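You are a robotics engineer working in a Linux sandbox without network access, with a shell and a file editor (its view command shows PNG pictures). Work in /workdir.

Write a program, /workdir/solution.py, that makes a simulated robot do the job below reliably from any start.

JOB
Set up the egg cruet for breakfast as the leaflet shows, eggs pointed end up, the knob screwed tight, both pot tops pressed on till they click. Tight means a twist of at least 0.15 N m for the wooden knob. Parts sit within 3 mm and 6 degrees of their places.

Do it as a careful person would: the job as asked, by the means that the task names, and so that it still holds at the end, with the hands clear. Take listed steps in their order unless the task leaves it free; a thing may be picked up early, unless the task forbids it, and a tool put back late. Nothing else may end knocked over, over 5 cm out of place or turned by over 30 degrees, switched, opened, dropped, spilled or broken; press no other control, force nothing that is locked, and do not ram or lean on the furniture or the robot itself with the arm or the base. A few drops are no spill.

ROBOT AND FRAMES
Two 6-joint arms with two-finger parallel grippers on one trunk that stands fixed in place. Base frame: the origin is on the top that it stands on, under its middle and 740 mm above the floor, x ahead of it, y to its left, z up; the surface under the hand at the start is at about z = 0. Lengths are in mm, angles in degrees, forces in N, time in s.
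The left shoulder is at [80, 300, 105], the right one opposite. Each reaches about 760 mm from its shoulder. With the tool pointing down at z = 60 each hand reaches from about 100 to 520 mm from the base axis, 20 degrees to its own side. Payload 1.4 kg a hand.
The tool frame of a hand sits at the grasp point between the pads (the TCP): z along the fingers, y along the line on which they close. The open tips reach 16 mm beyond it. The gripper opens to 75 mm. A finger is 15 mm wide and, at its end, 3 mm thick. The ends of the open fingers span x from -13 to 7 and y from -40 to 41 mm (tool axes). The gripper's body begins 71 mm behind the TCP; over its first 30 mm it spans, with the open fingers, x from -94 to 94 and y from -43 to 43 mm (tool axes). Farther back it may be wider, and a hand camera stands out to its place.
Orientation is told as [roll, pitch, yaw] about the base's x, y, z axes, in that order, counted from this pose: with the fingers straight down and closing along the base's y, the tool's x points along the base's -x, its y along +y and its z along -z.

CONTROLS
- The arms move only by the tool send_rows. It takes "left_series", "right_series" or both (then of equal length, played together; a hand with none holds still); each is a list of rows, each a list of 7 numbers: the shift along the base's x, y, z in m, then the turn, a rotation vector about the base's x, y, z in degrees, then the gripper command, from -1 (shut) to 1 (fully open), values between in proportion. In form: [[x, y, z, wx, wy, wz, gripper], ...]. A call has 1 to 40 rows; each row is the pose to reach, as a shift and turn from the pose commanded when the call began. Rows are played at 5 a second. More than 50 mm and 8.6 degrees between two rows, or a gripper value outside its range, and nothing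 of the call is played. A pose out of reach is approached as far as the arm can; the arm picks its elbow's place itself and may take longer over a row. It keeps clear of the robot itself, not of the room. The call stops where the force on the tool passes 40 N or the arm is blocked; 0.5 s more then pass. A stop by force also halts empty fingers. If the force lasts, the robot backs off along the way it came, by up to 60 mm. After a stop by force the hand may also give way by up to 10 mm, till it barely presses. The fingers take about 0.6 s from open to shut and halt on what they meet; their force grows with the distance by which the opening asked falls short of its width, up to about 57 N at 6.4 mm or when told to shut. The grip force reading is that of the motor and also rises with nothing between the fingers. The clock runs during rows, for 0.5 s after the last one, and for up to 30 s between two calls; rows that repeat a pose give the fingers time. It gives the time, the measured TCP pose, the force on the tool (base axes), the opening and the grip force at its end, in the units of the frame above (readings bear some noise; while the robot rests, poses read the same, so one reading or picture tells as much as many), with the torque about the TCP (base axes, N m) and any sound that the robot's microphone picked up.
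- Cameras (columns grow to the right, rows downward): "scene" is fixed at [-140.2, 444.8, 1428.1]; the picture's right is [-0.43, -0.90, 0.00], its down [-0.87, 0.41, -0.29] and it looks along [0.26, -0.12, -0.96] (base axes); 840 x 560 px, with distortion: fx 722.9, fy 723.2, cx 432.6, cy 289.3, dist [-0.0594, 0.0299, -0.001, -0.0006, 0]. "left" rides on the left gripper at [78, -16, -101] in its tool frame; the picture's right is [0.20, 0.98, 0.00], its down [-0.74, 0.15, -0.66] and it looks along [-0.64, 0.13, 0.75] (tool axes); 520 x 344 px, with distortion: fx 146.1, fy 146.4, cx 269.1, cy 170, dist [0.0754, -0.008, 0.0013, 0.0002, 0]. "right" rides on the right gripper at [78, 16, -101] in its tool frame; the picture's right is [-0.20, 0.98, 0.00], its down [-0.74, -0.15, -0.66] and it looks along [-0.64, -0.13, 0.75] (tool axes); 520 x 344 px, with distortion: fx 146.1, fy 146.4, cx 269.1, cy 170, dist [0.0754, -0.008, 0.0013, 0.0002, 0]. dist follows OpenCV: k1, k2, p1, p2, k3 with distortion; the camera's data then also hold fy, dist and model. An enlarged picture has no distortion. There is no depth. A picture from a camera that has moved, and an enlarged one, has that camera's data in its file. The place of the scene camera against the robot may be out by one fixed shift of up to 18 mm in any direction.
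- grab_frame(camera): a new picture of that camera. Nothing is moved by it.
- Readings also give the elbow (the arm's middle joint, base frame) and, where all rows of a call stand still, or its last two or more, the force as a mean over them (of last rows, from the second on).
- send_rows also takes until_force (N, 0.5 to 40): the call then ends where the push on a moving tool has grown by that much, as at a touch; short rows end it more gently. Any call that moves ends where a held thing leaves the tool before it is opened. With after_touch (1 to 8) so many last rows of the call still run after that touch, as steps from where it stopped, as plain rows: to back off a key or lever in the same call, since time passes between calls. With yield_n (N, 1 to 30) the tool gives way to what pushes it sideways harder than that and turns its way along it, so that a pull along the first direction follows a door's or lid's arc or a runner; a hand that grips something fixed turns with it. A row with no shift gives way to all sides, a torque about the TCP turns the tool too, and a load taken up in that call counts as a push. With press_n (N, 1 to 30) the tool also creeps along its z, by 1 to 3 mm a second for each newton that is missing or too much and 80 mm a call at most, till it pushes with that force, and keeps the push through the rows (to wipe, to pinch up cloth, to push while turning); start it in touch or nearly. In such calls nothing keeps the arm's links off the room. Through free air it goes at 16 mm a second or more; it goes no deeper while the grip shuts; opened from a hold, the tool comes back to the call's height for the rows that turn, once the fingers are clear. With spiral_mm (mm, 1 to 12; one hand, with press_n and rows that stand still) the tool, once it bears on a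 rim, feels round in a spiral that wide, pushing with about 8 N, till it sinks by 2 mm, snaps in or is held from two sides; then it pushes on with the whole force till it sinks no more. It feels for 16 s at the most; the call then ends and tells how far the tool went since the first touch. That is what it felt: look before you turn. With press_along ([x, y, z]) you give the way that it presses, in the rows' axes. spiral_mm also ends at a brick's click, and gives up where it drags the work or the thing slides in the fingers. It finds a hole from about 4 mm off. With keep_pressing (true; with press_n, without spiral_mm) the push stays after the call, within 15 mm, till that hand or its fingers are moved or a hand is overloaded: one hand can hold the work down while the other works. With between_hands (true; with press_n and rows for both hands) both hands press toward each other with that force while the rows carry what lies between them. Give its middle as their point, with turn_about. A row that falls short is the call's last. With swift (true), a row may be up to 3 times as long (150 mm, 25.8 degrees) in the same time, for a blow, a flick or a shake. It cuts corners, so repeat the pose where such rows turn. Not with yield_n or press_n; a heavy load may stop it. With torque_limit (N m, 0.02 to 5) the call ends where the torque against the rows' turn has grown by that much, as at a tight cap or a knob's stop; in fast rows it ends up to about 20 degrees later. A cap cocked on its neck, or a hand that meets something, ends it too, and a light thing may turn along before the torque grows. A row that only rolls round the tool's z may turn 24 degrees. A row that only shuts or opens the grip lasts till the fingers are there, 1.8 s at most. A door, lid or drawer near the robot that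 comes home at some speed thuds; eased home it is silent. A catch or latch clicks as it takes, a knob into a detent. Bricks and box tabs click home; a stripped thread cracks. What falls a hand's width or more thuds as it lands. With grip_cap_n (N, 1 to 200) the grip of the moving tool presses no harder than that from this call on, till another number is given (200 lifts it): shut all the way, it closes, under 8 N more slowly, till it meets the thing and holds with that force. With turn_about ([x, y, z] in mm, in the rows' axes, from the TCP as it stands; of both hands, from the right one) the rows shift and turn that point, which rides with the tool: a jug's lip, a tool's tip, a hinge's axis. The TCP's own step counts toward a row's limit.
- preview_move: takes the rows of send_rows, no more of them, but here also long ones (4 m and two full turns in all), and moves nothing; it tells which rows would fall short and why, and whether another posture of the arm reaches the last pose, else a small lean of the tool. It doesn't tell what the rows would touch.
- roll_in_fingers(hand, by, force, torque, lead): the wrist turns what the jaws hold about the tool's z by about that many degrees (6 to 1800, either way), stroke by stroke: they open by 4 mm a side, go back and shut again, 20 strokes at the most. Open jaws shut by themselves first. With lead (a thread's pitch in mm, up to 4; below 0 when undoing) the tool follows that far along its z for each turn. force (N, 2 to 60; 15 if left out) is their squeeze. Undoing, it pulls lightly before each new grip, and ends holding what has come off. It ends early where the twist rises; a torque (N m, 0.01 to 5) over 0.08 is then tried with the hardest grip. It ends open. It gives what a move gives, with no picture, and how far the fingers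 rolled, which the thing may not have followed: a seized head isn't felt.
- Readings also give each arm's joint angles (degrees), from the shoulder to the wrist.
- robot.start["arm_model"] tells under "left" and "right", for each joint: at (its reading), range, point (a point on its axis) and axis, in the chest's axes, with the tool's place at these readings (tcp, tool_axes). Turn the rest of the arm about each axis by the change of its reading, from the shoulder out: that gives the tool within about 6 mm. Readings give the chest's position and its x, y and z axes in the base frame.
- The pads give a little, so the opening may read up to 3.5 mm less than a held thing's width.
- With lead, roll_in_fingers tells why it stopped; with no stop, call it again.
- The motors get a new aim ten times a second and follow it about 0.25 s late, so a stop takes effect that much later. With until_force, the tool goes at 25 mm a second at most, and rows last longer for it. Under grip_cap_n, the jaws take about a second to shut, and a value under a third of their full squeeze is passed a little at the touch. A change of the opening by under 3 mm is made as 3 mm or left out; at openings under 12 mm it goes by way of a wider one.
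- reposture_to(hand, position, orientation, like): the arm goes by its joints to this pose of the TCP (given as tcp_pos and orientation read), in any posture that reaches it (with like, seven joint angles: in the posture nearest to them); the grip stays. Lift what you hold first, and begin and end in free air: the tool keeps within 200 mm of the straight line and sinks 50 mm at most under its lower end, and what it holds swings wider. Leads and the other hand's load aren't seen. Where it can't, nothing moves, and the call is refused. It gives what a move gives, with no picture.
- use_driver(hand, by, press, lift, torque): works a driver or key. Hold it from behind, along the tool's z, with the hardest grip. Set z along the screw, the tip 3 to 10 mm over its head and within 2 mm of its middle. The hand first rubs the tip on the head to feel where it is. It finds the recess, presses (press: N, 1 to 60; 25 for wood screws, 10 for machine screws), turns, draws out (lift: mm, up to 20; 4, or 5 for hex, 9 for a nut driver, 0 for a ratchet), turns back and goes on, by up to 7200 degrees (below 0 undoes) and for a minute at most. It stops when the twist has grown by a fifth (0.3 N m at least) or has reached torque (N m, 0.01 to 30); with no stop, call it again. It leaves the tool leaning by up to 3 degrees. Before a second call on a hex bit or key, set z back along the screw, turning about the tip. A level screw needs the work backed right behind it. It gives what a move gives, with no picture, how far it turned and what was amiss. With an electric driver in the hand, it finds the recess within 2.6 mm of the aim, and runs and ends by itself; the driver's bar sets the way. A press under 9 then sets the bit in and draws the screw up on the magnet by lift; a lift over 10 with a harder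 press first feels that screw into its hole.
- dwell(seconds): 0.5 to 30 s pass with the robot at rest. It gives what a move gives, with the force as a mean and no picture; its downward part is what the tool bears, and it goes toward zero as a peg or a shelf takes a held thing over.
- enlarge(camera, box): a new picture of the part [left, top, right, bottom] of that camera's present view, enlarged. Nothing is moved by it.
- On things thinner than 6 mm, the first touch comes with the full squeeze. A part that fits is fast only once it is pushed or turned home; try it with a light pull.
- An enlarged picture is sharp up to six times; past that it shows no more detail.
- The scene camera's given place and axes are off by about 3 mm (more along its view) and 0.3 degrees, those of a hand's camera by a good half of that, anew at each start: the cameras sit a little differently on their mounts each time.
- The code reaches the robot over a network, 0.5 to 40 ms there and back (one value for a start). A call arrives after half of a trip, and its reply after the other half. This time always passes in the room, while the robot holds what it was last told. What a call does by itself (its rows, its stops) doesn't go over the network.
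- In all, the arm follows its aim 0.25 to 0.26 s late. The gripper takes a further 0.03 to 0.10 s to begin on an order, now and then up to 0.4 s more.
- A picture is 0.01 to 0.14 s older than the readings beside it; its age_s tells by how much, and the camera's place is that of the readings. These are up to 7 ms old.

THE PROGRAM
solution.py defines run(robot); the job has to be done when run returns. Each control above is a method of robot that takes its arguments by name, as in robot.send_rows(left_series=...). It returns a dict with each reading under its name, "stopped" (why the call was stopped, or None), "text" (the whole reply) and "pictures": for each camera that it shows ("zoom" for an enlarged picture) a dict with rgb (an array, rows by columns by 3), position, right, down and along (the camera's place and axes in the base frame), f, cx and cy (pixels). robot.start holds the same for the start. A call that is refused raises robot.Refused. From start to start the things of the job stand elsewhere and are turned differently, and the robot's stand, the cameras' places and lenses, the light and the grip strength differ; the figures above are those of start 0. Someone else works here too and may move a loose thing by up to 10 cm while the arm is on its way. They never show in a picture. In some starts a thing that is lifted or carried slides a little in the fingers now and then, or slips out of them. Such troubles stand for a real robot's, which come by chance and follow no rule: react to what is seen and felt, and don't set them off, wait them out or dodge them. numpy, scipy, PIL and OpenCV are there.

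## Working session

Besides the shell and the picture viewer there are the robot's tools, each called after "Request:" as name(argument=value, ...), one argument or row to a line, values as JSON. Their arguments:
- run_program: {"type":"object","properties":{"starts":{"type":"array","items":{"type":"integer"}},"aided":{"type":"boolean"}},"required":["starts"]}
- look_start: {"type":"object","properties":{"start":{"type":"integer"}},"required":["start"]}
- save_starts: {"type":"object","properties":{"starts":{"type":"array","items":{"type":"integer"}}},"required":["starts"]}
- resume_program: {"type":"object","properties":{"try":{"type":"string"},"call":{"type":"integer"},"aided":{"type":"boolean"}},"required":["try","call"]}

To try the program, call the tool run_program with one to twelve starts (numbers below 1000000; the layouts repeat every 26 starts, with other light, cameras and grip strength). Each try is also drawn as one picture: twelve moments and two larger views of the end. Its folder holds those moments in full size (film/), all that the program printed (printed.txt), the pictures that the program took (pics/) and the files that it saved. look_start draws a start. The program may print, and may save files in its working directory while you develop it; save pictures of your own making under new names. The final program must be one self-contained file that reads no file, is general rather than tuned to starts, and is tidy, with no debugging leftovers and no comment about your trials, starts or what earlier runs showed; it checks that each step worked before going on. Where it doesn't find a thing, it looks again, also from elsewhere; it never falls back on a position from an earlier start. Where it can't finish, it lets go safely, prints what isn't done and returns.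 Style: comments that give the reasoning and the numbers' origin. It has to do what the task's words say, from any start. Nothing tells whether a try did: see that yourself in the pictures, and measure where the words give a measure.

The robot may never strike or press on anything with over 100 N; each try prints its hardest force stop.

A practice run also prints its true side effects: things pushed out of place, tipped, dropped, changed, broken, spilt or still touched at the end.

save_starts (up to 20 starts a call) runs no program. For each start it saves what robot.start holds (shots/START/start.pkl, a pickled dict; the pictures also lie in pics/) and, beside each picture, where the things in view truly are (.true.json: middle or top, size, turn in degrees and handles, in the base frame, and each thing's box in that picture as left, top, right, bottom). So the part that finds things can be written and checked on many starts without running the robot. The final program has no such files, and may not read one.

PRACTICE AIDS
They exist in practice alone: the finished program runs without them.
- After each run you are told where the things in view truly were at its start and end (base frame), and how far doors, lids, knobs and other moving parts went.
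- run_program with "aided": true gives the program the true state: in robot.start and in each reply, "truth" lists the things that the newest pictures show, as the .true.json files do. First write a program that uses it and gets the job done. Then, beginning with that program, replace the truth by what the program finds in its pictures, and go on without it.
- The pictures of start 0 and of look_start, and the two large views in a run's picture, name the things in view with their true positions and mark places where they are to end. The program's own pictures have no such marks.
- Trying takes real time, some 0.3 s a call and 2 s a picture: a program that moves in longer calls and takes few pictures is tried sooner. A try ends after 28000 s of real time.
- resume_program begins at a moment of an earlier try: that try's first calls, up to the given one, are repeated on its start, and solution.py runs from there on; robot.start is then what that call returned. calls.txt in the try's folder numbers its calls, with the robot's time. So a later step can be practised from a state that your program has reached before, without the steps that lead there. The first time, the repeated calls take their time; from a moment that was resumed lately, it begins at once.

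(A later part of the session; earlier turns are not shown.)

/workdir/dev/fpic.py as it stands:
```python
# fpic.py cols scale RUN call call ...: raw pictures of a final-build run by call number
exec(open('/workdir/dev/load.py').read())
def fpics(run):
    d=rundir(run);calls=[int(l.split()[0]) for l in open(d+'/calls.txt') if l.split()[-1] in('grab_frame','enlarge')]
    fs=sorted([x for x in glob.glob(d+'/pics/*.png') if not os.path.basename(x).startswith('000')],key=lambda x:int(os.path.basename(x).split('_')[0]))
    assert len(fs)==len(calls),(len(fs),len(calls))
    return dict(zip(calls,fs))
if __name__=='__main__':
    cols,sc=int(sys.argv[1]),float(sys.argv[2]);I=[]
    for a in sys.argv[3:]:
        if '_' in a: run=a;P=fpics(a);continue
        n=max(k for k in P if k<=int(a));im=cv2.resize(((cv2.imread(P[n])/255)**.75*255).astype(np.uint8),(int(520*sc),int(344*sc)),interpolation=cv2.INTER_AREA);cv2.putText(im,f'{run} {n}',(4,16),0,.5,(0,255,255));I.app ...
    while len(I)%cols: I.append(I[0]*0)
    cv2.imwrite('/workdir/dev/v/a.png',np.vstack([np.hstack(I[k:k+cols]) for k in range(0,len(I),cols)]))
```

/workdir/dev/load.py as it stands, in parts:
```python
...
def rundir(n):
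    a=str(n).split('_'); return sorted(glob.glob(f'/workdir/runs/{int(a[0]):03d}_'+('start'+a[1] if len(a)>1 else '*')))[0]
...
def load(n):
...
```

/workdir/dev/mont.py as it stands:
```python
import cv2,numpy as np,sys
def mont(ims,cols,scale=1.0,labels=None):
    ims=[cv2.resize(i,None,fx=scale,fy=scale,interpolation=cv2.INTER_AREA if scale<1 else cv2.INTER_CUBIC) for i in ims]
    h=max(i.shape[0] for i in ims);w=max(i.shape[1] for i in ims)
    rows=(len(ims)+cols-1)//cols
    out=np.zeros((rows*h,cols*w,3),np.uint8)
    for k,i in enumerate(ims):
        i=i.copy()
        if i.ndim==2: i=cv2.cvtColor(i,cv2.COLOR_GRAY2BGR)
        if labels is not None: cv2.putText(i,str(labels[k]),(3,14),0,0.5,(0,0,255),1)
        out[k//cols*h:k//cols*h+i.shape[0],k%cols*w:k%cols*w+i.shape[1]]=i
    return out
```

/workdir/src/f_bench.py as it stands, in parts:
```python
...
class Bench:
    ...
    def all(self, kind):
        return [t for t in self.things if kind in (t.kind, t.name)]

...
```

View /workdir/dev/v/a.png

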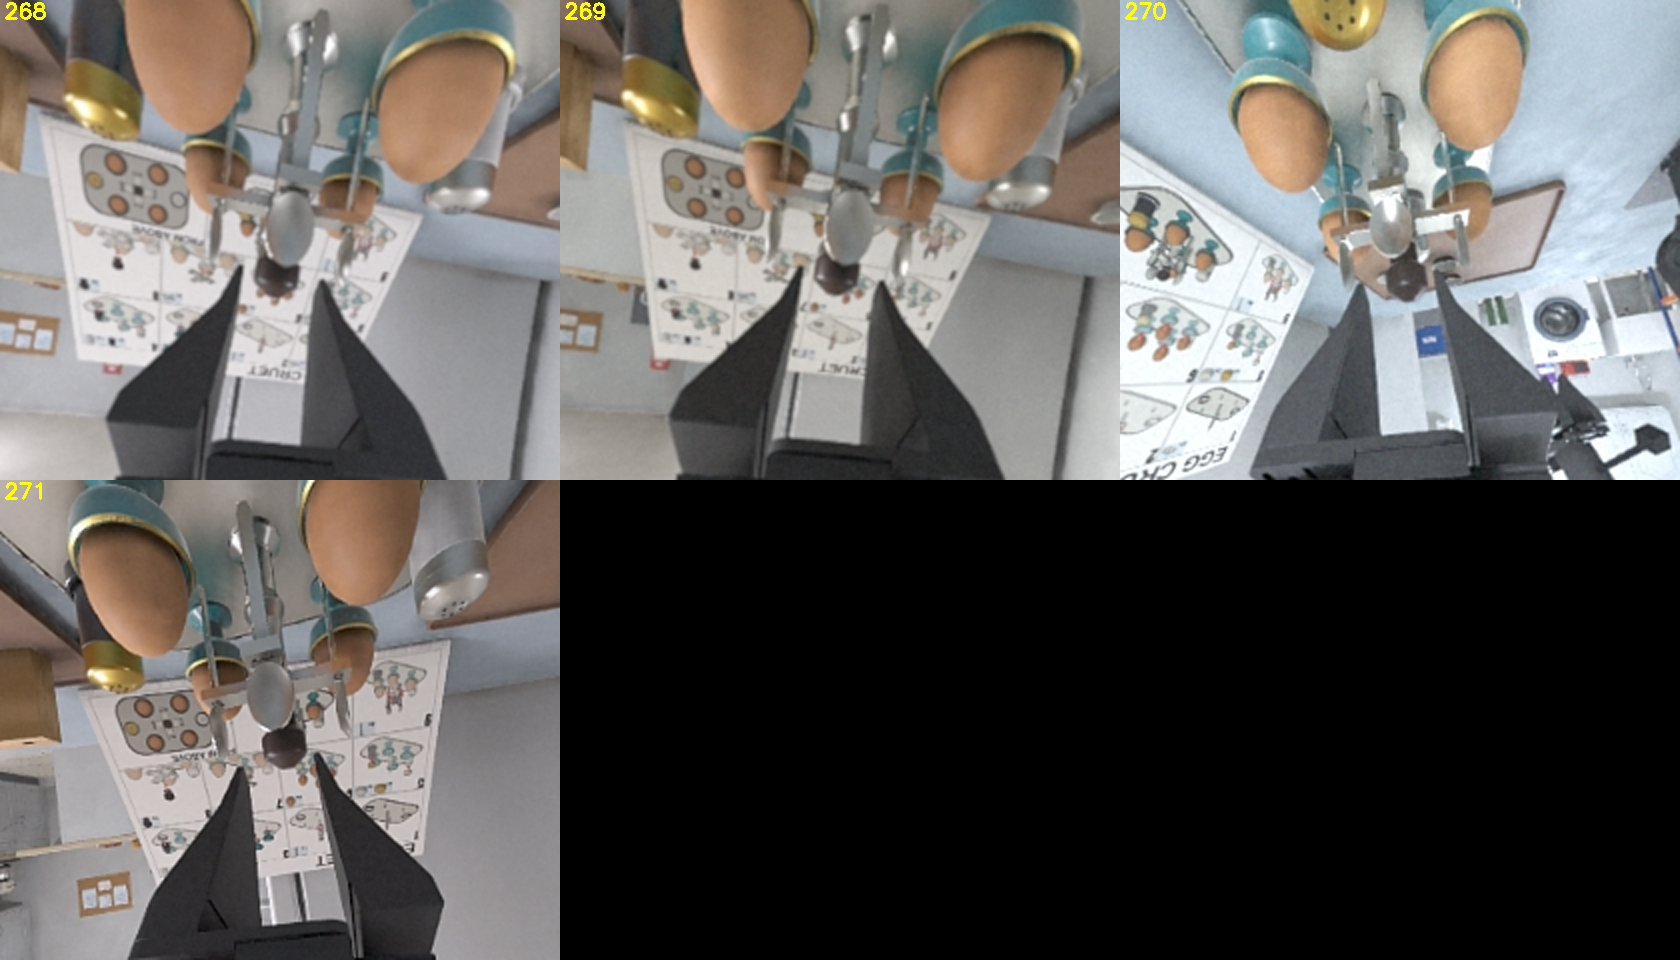

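View /workdir/dev/v/b.png

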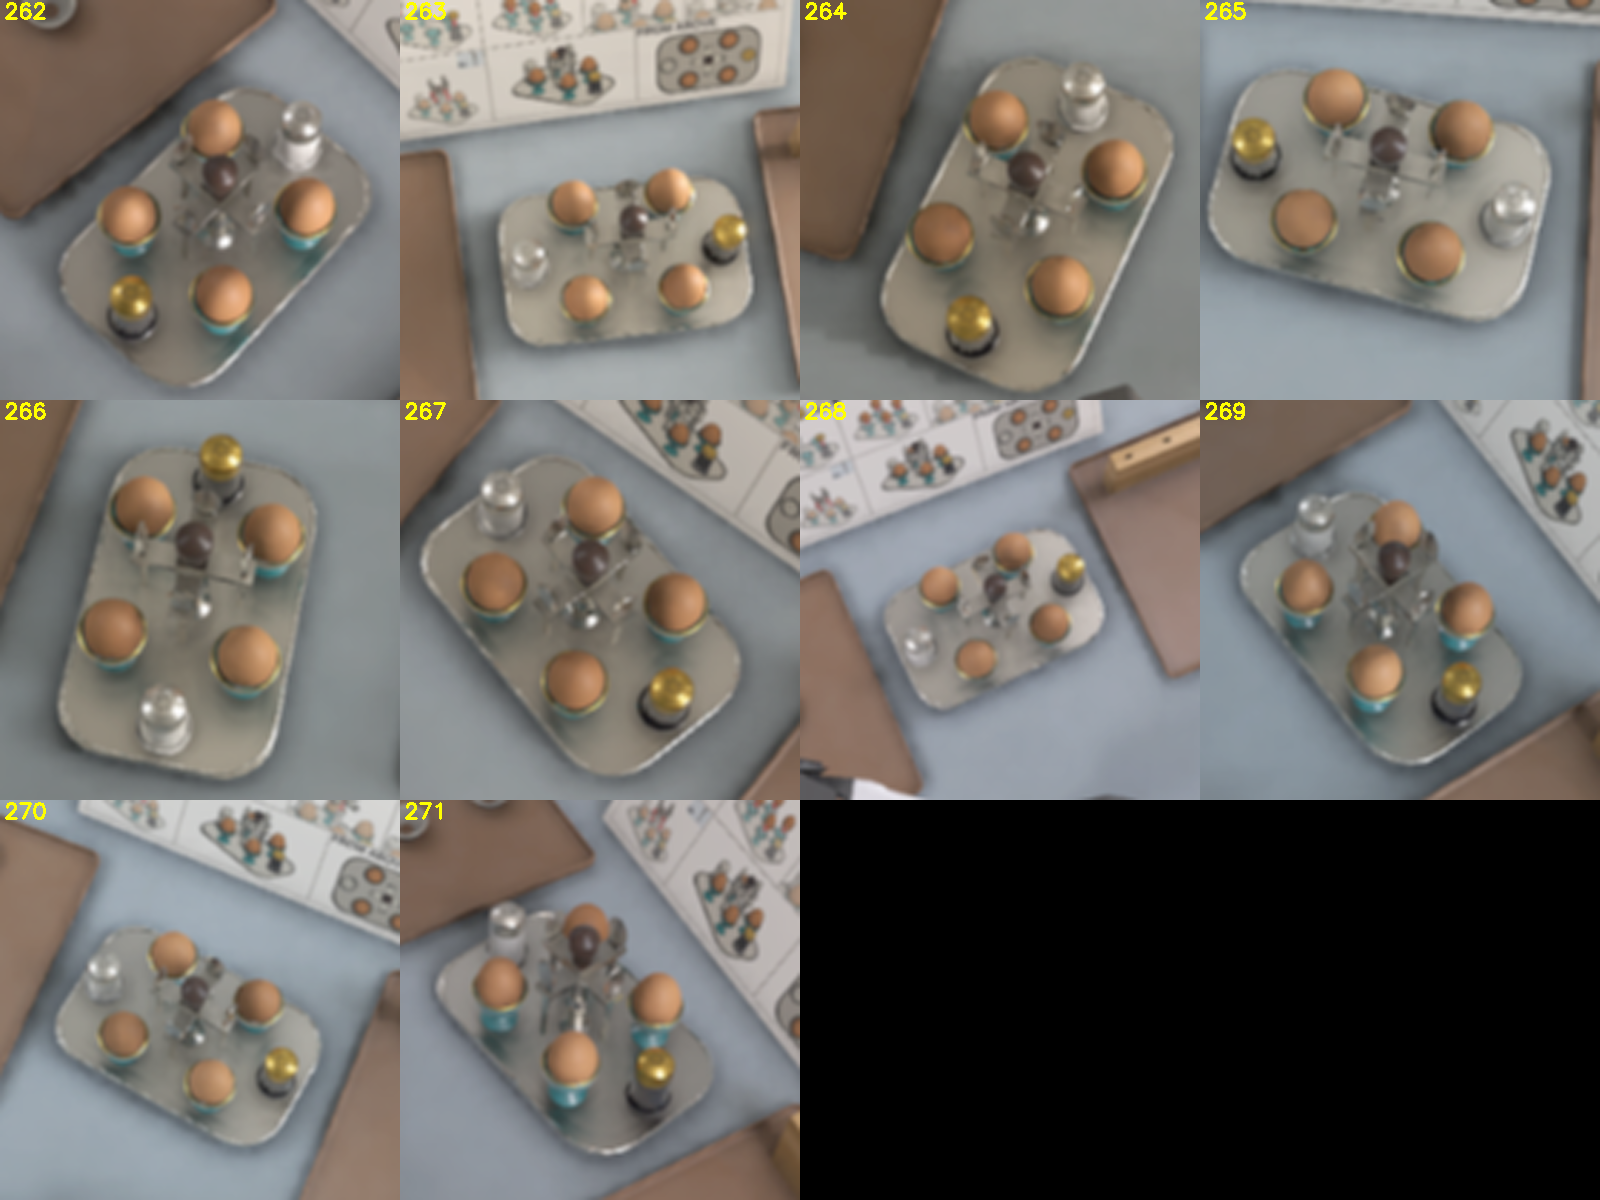

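```bash
cd /workdir && export OMP_NUM_THREADS=1; cat dev/load.py; grep -h "PLACED egg" runs/0{32,33,34,35,36,37,38,39,41}_*/say.txt 2>/dev/null | cut -c1-100 | awk '{print}' | tail -50; ls runs | tr '\n' ' ' | cut -c1-3000
```

```text
import pickle,glob,cv2,numpy as np,sys,re,os
sys.path.insert(0,'/workdir/dev')
from mont import mont
np.set_printoptions(precision=2,suppress=True,linewidth=200)
def rundir(n):
    a=str(n).split('_'); return sorted(glob.glob(f'/workdir/runs/{int(a[0]):03d}_'+('start'+a[1] if len(a)>1 else '*')))[0]
class LP(dict):
    def __missing__(s,k):
        if k=='rgb': return cv2.imread(s['file'])[:,:,::-1].copy()
        raise KeyError(k)
def load(n):
    d=rundir(n);f=open(d+'/log.pkl','rb');L=[]
    while True:
        try: L.append(pickle.load(f))
        except Exception: break
    off=0 if os.path.exists(d+'/pics/000_scene.png') else min(n for n in range(1,9000) if os.path.exists(f'{d}/pics/{n+1:03d}_scene.png') and os.path.exists(f'{d}/pics/{n+2:03d}_left.png'))
    num=lambda x:int(os.path.basename(x).split('_')[0])
    fs=iter(sorted([x for x in glob.glob(d+'/pics/*.png') if num(x)>off],key=num))
    pics={};last=L[0][3]
    for n_,name,kw,r,tag in L:
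        if 'left_tcp_pos' in r: last=r
        for c,p in list(r['pictures'].items()):
            p=LP(p);r['pictures'][c]=p;p['file']=f'{d}/pics/{off:03d}_{c}.png' if name=='start' else next(fs,'')
            p['cam']=kw.get('camera',c);p['read']=last;p['tag']=tag;p['call']=n_;p['reply']=r;pics[c if name=='start' else n_]=p
    return L,pics
543   PLACED egg 0.77 152.0 [ 0.86 -1.02  0.02] 0.56 0.0
579   PLACED egg 0.83 145.0 [-0.4  -0.69 -0.06] 0.29 -0.0
614   PLACED egg 0.68 139.0 [-0.88 -0.46 -0.27] 0.87 -0.0
558   PLACED egg 0.74 150.0 [ 0.14 -1.03 -0.01] 0.56 -0.0
597   PLACED egg 0.8 149.0 [ 1.   -0.8  -0.33] 0.24 -0.0
634   PLACED egg 0.77 148.0 [ 0.3  -0.08  0.06] 0.34 0.0
677   PLACED egg 0.82 145.0 [ 0.17 -0.21  0.23] 0.25 -0.0
561   PLACED egg 0.81 136.0 [-0.45  0.11 -0.2 ] 0.28 0.0
598   PLACED egg 0.81 145.0 [ 0.44 -0.2  -0.27] 0.36 -0.0
642   PLACED egg 0.81 149.0 [ 0.44 -0.37  0.04] 0.18 -0.0
682   PLACED egg 0.82 169.0 [ 0.76 -0.21  0.2 ] 0.68 0.0
715   PLACED egg 0.8 138.0 [-0.94  0.32  0.95] 0.86 0.0
746   PLACED egg 0.8 130.0 [-0.8  -0.03 -0.73] 0.88 -0.0
793   PLACED egg 0.34 184.0 [-5.59 16.19  3.34] 10.89 -0.46
860   PLACED egg 0.61 189.0 [-3.33 -1.35  1.05] 92.76 -0.0
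909   PLACED egg 0.81 148.0 [ 0.29 -0.03  0.32] 1.26 -0.0
634   PLACED egg 0.72 171.0 [ 0.37 -0.91  0.3 ] 0.98 -0.01
676   PLACED egg 0.75 166.0 [ 0.35 -1.46 -0.35] 0.75 -0.0
714   PLACED egg 0.77 132.0 [-0.4  -0.93 -0.74] 0.38 -0.0
808   PLACED egg 0.82 149.0 [0.33 1.81 1.12] 1.29 -0.0
850   PLACED egg 0.78 173.0 [ 1.09 -0.49 -0.01] 0.88 -0.0
503   PLACED egg 0.82 128.0 [-1.26  0.53  0.16] 0.87 -0.0
542   PLACED egg 0.82 134.0 [-0.29  0.7  -0.31] 1.16 0.0
583   PLACED egg 0.81 134.0 [-0.95 -0.54  0.25] 0.58 -0.0
624   PLACED egg 0.8 145.0 [-0.2   0.    0.37] 1.26 0.0
450   PLACED egg 0.8 155.0 [ 0.46 -0.99 -0.11] 0.34 -0.0
484   PLACED egg 0.78 145.0 [ 0.43  0.   -0.32] 1.31 0.01
522   PLACED egg 0.79 138.0 [-0.4  -1.2  -0.66] 0.83 -0.01
555   PLACED egg 0.8 132.0 [-0.74 -0.28 -0.61] 0.22 -0.0
1299   PLACED egg 0.75 157.0 [ 0.44 -0.26  0.1 ] 0.87 0.0
1338   PLACED egg 0.72 158.0 [ 0.59  0.01 -0.25] 0.39 0.0
1400   PLACED egg 0.73 155.0 [ 0.27 -0.58 -0.09] 1.1 0.0
1434   PLACED egg 0.69 178.0 [ 0.34 -1.01 -1.1 ] 96.23 -0.01
1480   PLACED egg 0.79 153.0 [-0.98 -1.61  0.21] 1.1 0.01
506   PLACED egg 0.77 141.0 [-0.22 -0.72 -0.14] 1.09 -0.0
546   PLACED egg 0.83 145.0 [-0.22 -0.76  0.51] 1.03 0.01
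584   PLACED egg 0.8 136.0 [ 0.04 -0.35 -0.7 ] 0.89 -0.0
620   PLACED egg 0.82 143.0 [ 0.41 -0.15  1.41] 0.88 0.0
442   PLACED egg 0.74 140.0 [ 1.2   0.08 -1.06] 0.71 0.01
479   PLACED egg 0.79 141.0 [ 0.07 -0.24 -0.3 ] 0.81 0.0
517   PLACED egg 0.78 149.0 [ 0.16 -0.18  0.28] 0.61 0.0
556   PLACED egg 0.8 136.0 [-0.76  0.29  0.24] 0.65 0.0
560   PLACED egg 0.78 146.0 [ 0.44 -0.63 -0.33] 0.78 -0.0
596   PLACED egg 0.8 140.0 [ 0.2  -0.05 -0.54] 0.57 0.0
631   PLACED egg 0.8 140.0 [-0.24 -0.35  0.04] 1.11 0.01
669   PLACED egg 0.8 143.0 [-0.38  0.14  0.3 ] 0.94 0.0
478   PLACED egg 0.82 137.0 [-0.66  0.03  0.07] 0.5 0.0
513   PLACED egg 0.81 149.0 [0.59 0.65 0.17] 0.38 0.0
554   PLACED egg 0.73 152.0 [ 0.14 -1.33 -0.49] 1.81 -0.02
595   PLACED egg 0.71 135.0 [-0.69  0.49 -0.16] 0.7 -0.0
002_start1 004_start15 005_start16 006_start17 006_start5 006_start7 006_start8 007_start16 008_start16 008_start42 008_start68 009_start16 010_start6 010_start8 011_start0 011_start1 011_start10 011_start14 011_start16 011_start17 011_start20 011_start4 011_start5 011_start6 011_start7 011_start8 012_start16 013_start16 014_start10 014_start16 015_start10 016_start16 017_start16 018_start16 019_start16 020_start16 021_start27 021_start8 022_start0 022_start16 022_start27 022_start8 023_start11 023_start6 023_start8 024_start1 024_start12 024_start13 024_start18 024_start19 024_start25 024_start4 024_start6 024_start7 024_start8 025_start28 025_start29 025_start30 025_start31 025_start32 025_start33 025_start35 025_start36 025_start51 025_start53 026_start39 026_start46 026_start48 026_start57 026_start58 026_start59 026_start61 026_start62 026_start77 026_start79 030_start1042 030_start48 030_start58 030_start62 031_start104 031_start105 031_start106 031_start107 031_start108 031_start109 031_start110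 031_start126 032_start200 032_start201 033_start201 033_start3 034_start215 034_start216 034_start217 034_start218 034_start219 034_start220 034_start221 034_start222 034_start223 034_start224 035_start1028 035_start1035 035_start216 035_start219 036_start225 036_start228 037_start229 037_start230 037_start231 037_start232 037_start233 037_start234 037_start235 037_start236 037_start237 037_start238 038_start233 039_start239 039_start240 039_start241 039_start242 039_start243 039_start244 039_start245 039_start246 039_start247 039_start248 040_start249 040_start250 040_start251 040_start252 040_start253 040_start254 040_start255 040_start256 040_start257 040_start258 041_start253 041_start254 042_start260 042_start261 043_start260 043_start261 044_start262 044_start263 044_start264 044_start265 044_start266 044_start267 044_start268 044_start269 044_start270 044_start271 
```

```bash
cd /workdir && export OMP_NUM_THREADS=1; python - <<'EOF'
exec(open('/workdir/dev/load.py').read())
L,P=load('43_260')
for k in sorted(L if isinstance(L,dict) else range(len(L)))[::-1]:
    r=L[k][3]
    if isinstance(r,dict) and r.get('truth') and sum('egg'==t['name'].split()[-1] for t in r['truth'])>=4:
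        for t in r['truth']: print(k,t)
        break
EOF
```

```text
2799 {'name': 'cruet base', 'centre': [337.0, 216.0, 63.0], 'size': [250.0, 160.0, 125.0], 'yaw': -90.0, 'tilt': 0, 'foot_top_z': [0.0, 125.0]}
2799 {'name': 'column', 'centre': [337.0, 216.0, 55.0], 'size': [30.0, 30.0, 82.0], 'yaw': -119.0, 'tilt': 0, 'foot_top_z': [14.0, 96.0]}
2799 {'name': 'teal egg cup', 'centre': [289.0, 264.0, 37.0], 'size': [50.0, 50.0, 45.0], 'yaw': 7.0, 'tilt': 0, 'foot_top_z': [14.0, 59.0]}
2799 {'name': 'boiled egg', 'centre': [385.0, 264.0, 67.0], 'size': [42.0, 42.0, 55.0], 'yaw': -168.0, 'tilt': 0, 'foot_top_z': [39.0, 94.0]}
2799 {'name': 'teal egg cup', 'centre': [385.0, 264.0, 37.0], 'size': [50.0, 50.0, 45.0], 'yaw': 95.0, 'tilt': 0, 'foot_top_z': [14.0, 59.0]}
2799 {'name': 'boiled egg', 'centre': [385.0, 167.0, 67.0], 'size': [42.0, 42.0, 55.0], 'yaw': -178.0, 'tilt': 0, 'foot_top_z': [39.0, 94.0]}
2799 {'name': 'teal egg cup', 'centre': [385.0, 168.0, 37.0], 'size': [50.0, 50.0, 45.0], 'yaw': -139.0, 'tilt': 0, 'foot_top_z': [14.0, 59.0]}
2799 {'name': 'boiled egg', 'centre': [288.0, 265.0, 67.0], 'size': [42.0, 42.0, 55.0], 'yaw': -149.0, 'tilt': 0, 'foot_top_z': [39.0, 94.0]}
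2799 {'name': 'teal egg cup', 'centre': [289.0, 168.0, 37.0], 'size': [50.0, 50.0, 45.0], 'yaw': -90.0, 'tilt': 0, 'foot_top_z': [14.0, 59.0]}
2799 {'name': 'boiled egg', 'centre': [288.0, 168.0, 67.0], 'size': [42.0, 42.0, 55.0], 'yaw': -133.0, 'tilt': 0, 'foot_top_z': [39.0, 94.0]}
2799 {'name': 'salt pot', 'centre': [337.0, 314.0, 41.0], 'size': [32.0, 32.0, 54.0], 'yaw': -48.0, 'tilt': 0, 'foot_top_z': [14.0, 68.0]}
2799 {'name': 'pepper pot', 'centre': [337.0, 118.0, 41.0], 'size': [32.0, 32.0, 54.0], 'yaw': -100.0, 'tilt': 0, 'foot_top_z': [14.0, 68.0]}
2799 {'name': 'spoon gallery', 'centre': [337.0, 216.0, 105.0], 'size': [85.0, 85.0, 17.0], 'yaw': 0.0, 'tilt': 0, 'foot_top_z': [96.0, 113.0]}
2799 {'name': 'egg spoon', 'centre': [372.0, 215.0, 83.0], 'size': [22.0, 6.0, 106.0], 'yaw': 91.0, 'tilt': 0, 'foot_top_z': [30.0, 136.0]}
2799 {'name': 'egg spoon', 'centre': [509.0, -102.0, 13.0], 'size': [22.0, 6.0, 106.0], 'yaw': -165.0, 'tilt': 93, 'foot_top_z': [-1.0, 27.0]}
2799 {'name': 'egg spoon', 'centre': [337.0, 179.0, 83.0], 'size': [22.0, 6.0, 106.0], 'yaw': 0.0, 'tilt': 0, 'foot_top_z': [30.0, 136.0]}
```

```bash
cd /workdir && export OMP_NUM_THREADS=1; timeout 500 python - <<'EOF'
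exec(open('/workdir/dev/load.py').read())
import collections
R=collections.defaultdict(list)
for d in sorted(glob.glob('runs/0[234]*')):
    if not os.path.exists(d+'/log.pkl') or int(d[5:8])<25: continue
    f=open(d+'/log.pkl','rb');T=None
    while True:
        try: r=pickle.load(f)[3]
        except Exception: break
        if isinstance(r,dict) and r.get('truth') and sum(t['name']=='boiled egg' and t['centre'][2]>60 for t in r['truth'])>=4 and sum('cup' in t['name'] for t in r['truth'])>=4: T=r['truth']
    if not T: continue
    C=np.array([t['centre'] for t in T if 'cup' in t['name']])
    for t in T:
        if t['name']=='boiled egg': R[round(float(np.linalg.norm((C-t['centre'])[:,:2],axis=1).min()),1)].append((t['tilt'],t['centre'][2]))
for k in sorted(R): print('offset',k,collections.Counter(R[k]))
EOF
python - <<'EOF'
# where the slip happened in 266 and 268: first scene-free gap with many enlargements
import glob,os
for s in (266,268,267):
    L=[l.split() for l in open(f'/workdir/runs/044_start{s}/calls.txt')]
    print(s,[(int(L[k][0]),L[k][1]) for k in range(60,len(L)-3) if all(L[k+j][-1]=='enlarge' for j in range(3)) and L[k-1][-1]!='enlarge'])
EOF
```

```text
offset 0.0 Counter({(0, 67.0): 37})
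offset 1.0 Counter({(0, 67.0): 78, (2, 67.0): 1})
offset 1.4 Counter({(0, 67.0): 33, (1, 67.0): 1})
offset 11.0 Counter({(46, 67.0): 1})
offset 25.9 Counter({(59, 98.0): 1})
266 [(527, '612.2')]
268 [(137, '169.4'), (200, '236.5')]
267 [(257, '299.8'), (646, '754.7'), (652, '758.8'), (665, '810.2'), (677, '849.0')]
```

```bash
cd /workdir && export OMP_NUM_THREADS=1; sed -n 505,600p runs/044_start266/calls.txt | awk '{printf "%s:%s ", $1, substr($NF,1,4)}'; rm -f dev/v/a.png; python dev/fpic.py 4 0.8 44_266 515 520 524 526 528 530 533 536 540 544 548 552 556 560 564 568
```

```text
505:grab 506:enla 507:prev 508:prev 509:send 510:send 511:grab 512:enla 513:send 514:grab 515:enla 516:send 517:grab 518:enla 519:send 520:send 521:grab 522:enla 523:send 524:send 525:send 526:grab 527:enla 528:enla 529:enla 530:enla 531:enla 532:send 533:grab 534:enla 535:send 536:grab 537:enla 538:send 539:grab 540:enla 541:prev 542:prev 543:send 544:grab 545:enla 546:send 547:grab 548:enla 549:send 550:grab 551:enla 552:send 553:send 554:grab 555:enla 556:send 557:send 558:grab 559:enla 560:send 561:grab 562:enla 563:send 564:grab 565:enla 566:send 567:grab 568:enla 569:send 570:grab 571:enla 572:send 573:send 574:send 575:send 576:send 577:send 578:send 579:grab 580:enla 581:send 582:send 583:prev 584:prev 585:send 586:grab 587:enla 588:send 589:grab 590:enla 591:send 592:grab 593:enla 594:send 595:send 596:grab 597:enla 598:send 599:send 600:grab 
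```

View /workdir/dev/v/a.png

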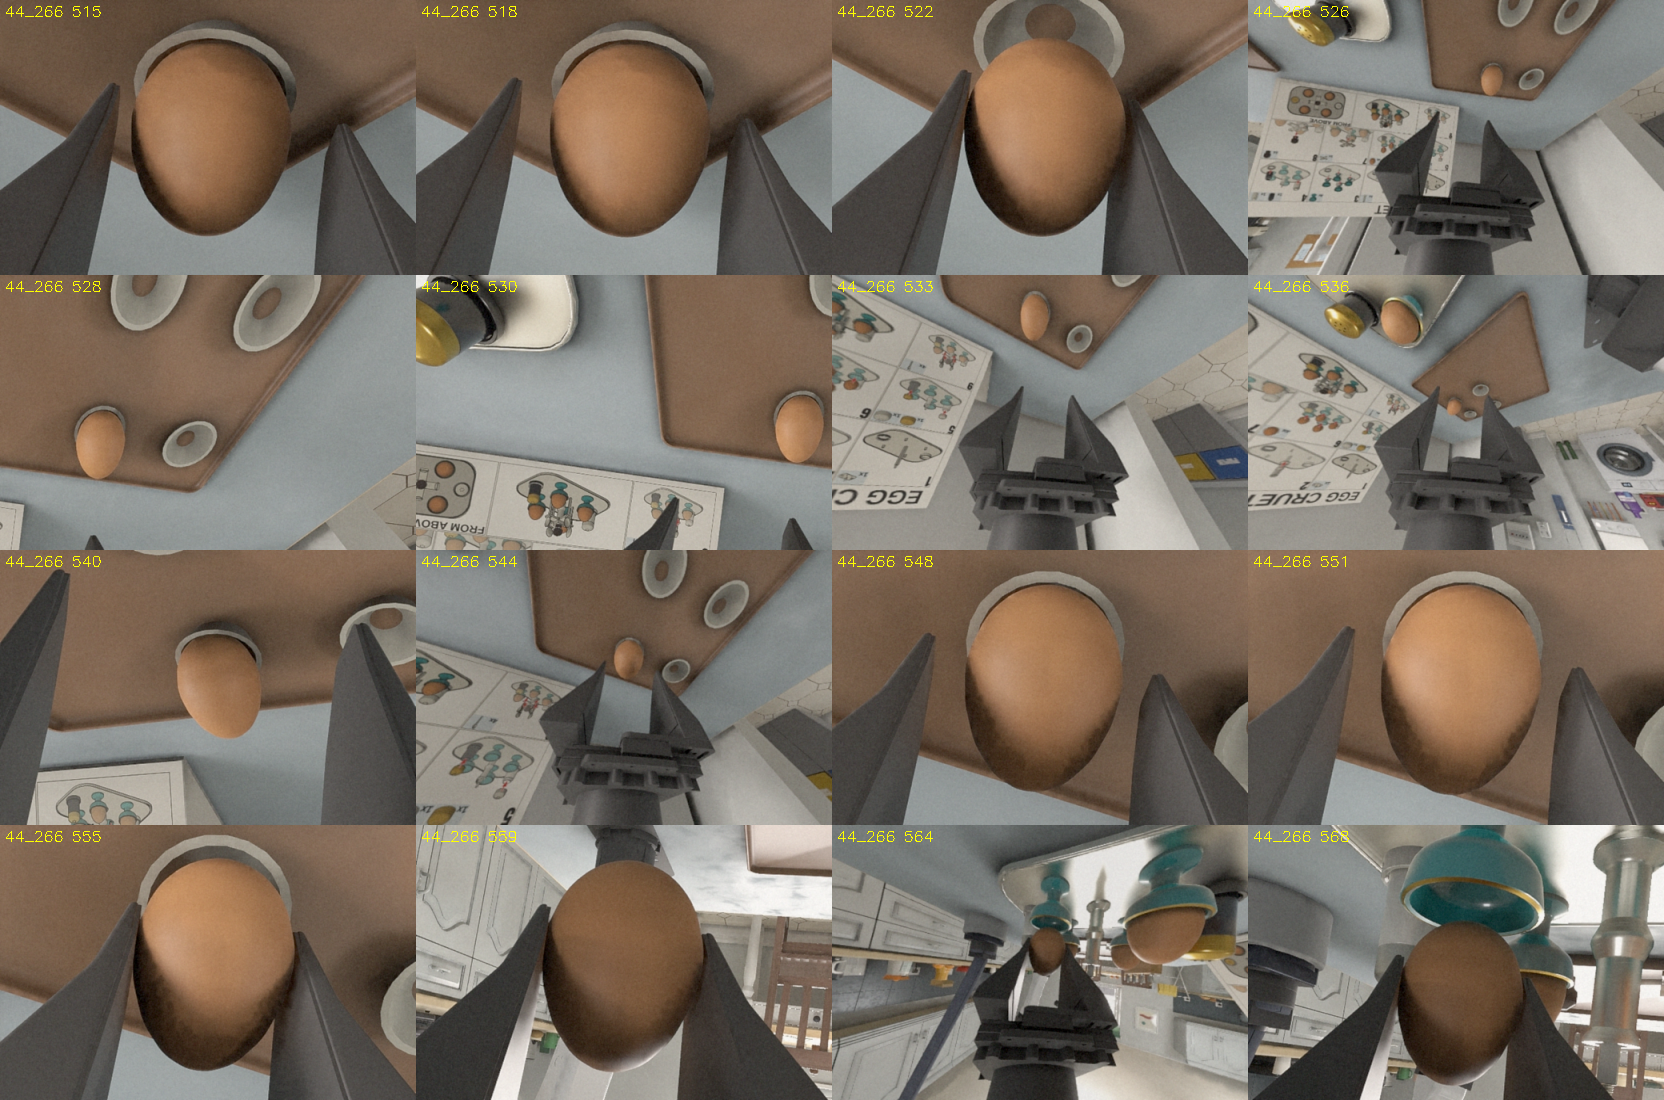

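```bash
cd /workdir && cmp solution.py dev/old/solution_run44.py && cat > dev/probe.py <<'EOF'
import numpy as np
def run(robot):
    r = robot.grab_frame(camera="scene")
    p, seen = r["pictures"]["scene"], {}
    def note(reply):
        for t in reply.get("truth") or []:
            seen[(t["name"], tuple(t.get("centre", ())))] = t
    note(robot.start); note(r)
    spots = [np.add(t["centre"], (0, 0, 30)) for t in list(seen.values()) if t["name"] in ("salt pot", "pepper pot", "spoon gallery")]
    for s in spots:
        d = s - np.array(p["position"])
        u, v = (p["f"] * d @ p[a] / (d @ p["along"]) + p[c] for a, c in (("right", "cx"), ("down", "cy")))
        for w in (30, 12):
            try:
                note(robot.enlarge(camera="scene", box=[int(u - w), int(v - w), int(u + w), int(v + w)]))
            except robot.Refused as e:
                print(e)
    print("; ".join(f'{t["name"]} {t.get("centre")} tilt {t.get("tilt")} z{t.get("foot_top_z")}' for t in seen.values()))
EOF
cp dev/probe.py solution.py; tail -1 runs/044_start266/calls.txt
```

```text
1082 1384.2 s send_rows
```

Request:
resume_program(
  try="044_start266",
  call=1082,
  aided=true,
)

```text
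start 266: the program ran to its end; ended at 1384 s after 7 calls; force stops 0; side effects: none; picture: runs/045_start266/film.png
truly, at the start (base frame, mm): cruet base middle [266.0, 90.0, 63.0], turned 6.0 degrees; column middle [406.0, 271.0, 45.0], turned -90.0 degrees; teal egg cup middle [217.0, 442.0, 27.0], turned -90.0 degrees; boiled egg middle [312.0, 441.0, 32.0], turned -90.0 degrees; boiled egg middle [312.0, 356.0, 32.0], turned -90.0 degrees; teal egg cup middle [216.0, 272.0, 27.0], turned -90.0 degrees; boiled egg middle [407.0, 441.0, 32.0], turned -90.0 degrees; teal egg cup middle [311.0, 271.0, 27.0], turned -90.0 degrees; boiled egg middle [407.0, 356.0, 32.0], turned -90.0 degrees; salt pot middle [350.0, -248.0, 31.0], turned -90.0 degrees; pepper pot middle [350.0, -314.0, 31.0], turned -90.0 degrees; spoon gallery middle [335.0, -155.0, 13.0], turned -78.0 degrees; egg spoon middle [440.0, -148.0, 61.0], turned -90.0 degrees; egg spoon middle [440.0, -198.0, 61.0], turned -90.0 degrees; egg spoon middle [440.0, -248.0, 61.0], turned -90.0 degrees; egg spoon middle [440.0, -298.0, 61.0], turned -90.0 degrees
truly, at the end (base frame, mm): cruet base middle [266.0, 89.0, 63.0], turned 6.0 degrees; column middle [266.0, 90.0, 55.0], turned -159.0 degrees; teal egg cup middle [223.0, 36.0, 37.0], turned 171.0 degrees; boiled egg middle [317.0, 46.0, 67.0], turned -145.0 degrees; teal egg cup middle [214.0, 132.0, 37.0], turned 93.0 degrees; boiled egg middle [223.0, 36.0, 67.0], turned -159.0 degrees; teal egg cup middle [319.0, 46.0, 37.0], turned -55.0 degrees; boiled egg middle [213.0, 131.0, 67.0], turned 84.0 degrees; teal egg cup middle [309.0, 142.0, 37.0], turned -83.0 degrees; boiled egg middle [309.0, 140.0, 67.0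], turned -143.0 degrees; salt pot middle [169.0, 79.0, 41.0], turned -24.0 degrees; pepper pot middle [363.0, 99.0, 41.0], turned -40.0 degrees; spoon gallery middle [266.0, 89.0, 104.0], turned 6.0 degrees; egg spoon middle [263.0, 125.0, 83.0], turned -175.0 degrees; egg spoon middle [270.0, 54.0, 83.0], turned 5.0 degrees; egg spoon middle [231.0, 86.0, 83.0], turned -84.0 degrees
cruet base [266.0, 89.0, 63.0] tilt 0 z[0.0, 125.0]; column [266.0, 90.0, 55.0] tilt 0 z[14.0, 96.0]; teal egg cup [223.0, 36.0, 37.0] tilt 0 z[14.0, 59.0]; boiled egg [317.0, 46.0, 67.0] tilt 0 z[39.0, 94.0]; boiled egg [223.0, 36.0, 67.0] tilt 0 z[39.0, 94.0]; teal egg cup [319.0, 46.0, 37.0] tilt 0 z[14.0, 59.0]; boiled egg [213.0, 131.0, 67.0] tilt 0 z[39.0, 94.0]; teal egg cup [309.0, 142.0, 37.0] tilt 0 z[14.0, 59.0]; boiled egg [309.0, 140.0, 67.0] tilt 0 z[39.0, 94.0]; salt pot [169.0, 79.0, 41.0] tilt 0 z[14.0, 68.0]; pepper pot [363.0, 99.0, 41.0] tilt 0 z[14.0, 68.0]; spoon gallery [266.0, 89.0, 104.0] tilt 0 z[96.0, 113.0]; egg spoon [263.0, 125.0, 83.0] tilt 0 z[30.0, 136.0]; egg spoon [270.0, 54.0, 83.0] tilt 0 z[30.0, 136.0]; egg spoon [231.0, 86.0, 83.0] tilt 0 z[30.0, 136.0]; egg spoon [301.0, 92.0, 83.0] tilt 0 z[30.0, 136.0]; teal egg cup [214.0, 132.0, 37.0] tilt 0 z[14.0, 59.0]
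```

```bash
cd /workdir && cp dev/old/solution_run44.py solution.py && cmp solution.py runs/044_start266/solution.py && echo restored; ls runs | tail -2; cat runs/$(ls runs | tail -1)/printed.txt | tr ';' '\n'
```

```text
restored
044_start271
045_start266
cruet base [266.0, 89.0, 63.0] tilt 0 z[0.0, 125.0]
 column [266.0, 90.0, 55.0] tilt 0 z[14.0, 96.0]
 teal egg cup [223.0, 36.0, 37.0] tilt 0 z[14.0, 59.0]
 boiled egg [317.0, 46.0, 67.0] tilt 0 z[39.0, 94.0]
 boiled egg [223.0, 36.0, 67.0] tilt 0 z[39.0, 94.0]
 teal egg cup [319.0, 46.0, 37.0] tilt 0 z[14.0, 59.0]
 boiled egg [213.0, 131.0, 67.0] tilt 0 z[39.0, 94.0]
 teal egg cup [309.0, 142.0, 37.0] tilt 0 z[14.0, 59.0]
 boiled egg [309.0, 140.0, 67.0] tilt 0 z[39.0, 94.0]
 salt pot [169.0, 79.0, 41.0] tilt 0 z[14.0, 68.0]
 pepper pot [363.0, 99.0, 41.0] tilt 0 z[14.0, 68.0]
 spoon gallery [266.0, 89.0, 104.0] tilt 0 z[96.0, 113.0]
 egg spoon [263.0, 125.0, 83.0] tilt 0 z[30.0, 136.0]
 egg spoon [270.0, 54.0, 83.0] tilt 0 z[30.0, 136.0]
 egg spoon [231.0, 86.0, 83.0] tilt 0 z[30.0, 136.0]
 egg spoon [301.0, 92.0, 83.0] tilt 0 z[30.0, 136.0]
 teal egg cup [214.0, 132.0, 37.0] tilt 0 z[14.0, 59.0]
```

```bash
cd /workdir && export OMP_NUM_THREADS=1; rm -f dev/v/a.png dev/v/b.png
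for d in runs/039_* runs/041_*; do echo -n "$d clicks $(grep -c '!!.*\(snap\|click\)' $d/say.txt) | "; grep stroke $d/say.txt | tail -1 | cut -c1-90; done
cat > dev/topsv.py <<'EOF'
__name__='x';exec(open('/workdir/dev/fpic.py').read())
import json
pots={262:[(395,163),(202,141),(299,152)],263:[(341,10),(339,-186),(340,-87)],264:[(356,-154),(161,-130),(258,-142)],265:[(346,-28),(379,165),(362,68)],266:[(169,79),(363,99),(266,89)],267:[(394,214),(346,24),(370,119)],268:[(340,316),(347,120),(343,218)],269:[(331,305),(346,110),(338,208)],270:[(347,216),(322,21),(335,119)],271:[(343,211),(376,17),(360,114)]}
I=[]
for s,pp in pots.items():
    P=fpics(f'44_{s}');C={int(l.split()[0]):l.split()[-1] for l in open(rundir(f'44_{s}')+'/calls.txt')}
    for k,p in enumerate(pp):
        hit=None
        for n,f in P.items():
            if 'zoom' not in f or not all(C.get(n-2-j)=='send_rows' for j in range(6 if k<2 else 4)): continue
            j=json.load(open(f[:-3]+'json'));d=np.r_[p,70 if k<2 else 130]-j['position'];z=d@j['along']
            u,v=j['f']*(d@j['right'])/z+j['cx'],j['f']*(d@j['down'])/z+j['cy']
            if z>0 and np.linalg.norm(d)<190 and np.hypot(u-260,v-172)*z/j['f']<28 and (k<2 or C.get(n+1)=='send_rows' and np.linalg.norm(d)<150): hit=n
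        im=cv2.resize(((cv2.imread(P[hit])[::-1,::-1]/255)**.7*255).astype(np.uint8),(300,198),interpolation=cv2.INTER_AREA) if hit else np.zeros((198,300,3),np.uint8)
        cv2.putText(im,f'{s} {hit}',(4,16),0,.5,(0,255,255));I.append(im)
cv2.imwrite('/workdir/dev/v/b.png',np.vstack([np.hstack(I[k:k+6]) for k in range(0,30,6)]))
EOF
python dev/topsv.py; python dev/fpic.py 4 0.8 44_268 191 195 199 201 205 210 214 218 44_267 256 257 640 645 646 652 665 677
```

```text
runs/039_start239 clicks 2 | 894   stroke 113.03 0.76 2104.49 19.72 True [ 0.21  0.08 -0.04] 80.52
runs/039_start240 clicks 2 | runs/039_start241 clicks 2 | 1208   stroke 113.86 0.61 2125.24 23.11 True [-0.06  0.03  0.01] 74.83
runs/039_start242 clicks 2 | runs/039_start243 clicks 0 | runs/039_start244 clicks 2 | 819   stroke 113.73 0.63 2120.46 24.07 True [-0.18 -0.06 -0.1 ] 82.32
runs/039_start245 clicks 2 | 2181   stroke 112.99 0.6 2098.55 1.32 True [-0.06 -0.01 -0.1 ] -80.92
runs/039_start246 clicks 2 | 877   stroke 113.43 0.61 2092.95 23.22 True [ 0.06  0.02 -0.02] -76.51
runs/039_start247 clicks 2 | 822   stroke 112.65 0.65 2098.55 0.7 True [ 0.08  0.09 -0.08] -6.61
runs/039_start248 clicks 0 | runs/041_start253 clicks 2 | 887   stroke 113.5 0.7 2092.2 8.57 True [ 0.16  0.04 -0.09] -87.77
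runs/041_start254 clicks 2 | 850   stroke 113.44 0.61 2155.7 1.2 True [-0.05  0.01 -0.05] 1.85
```

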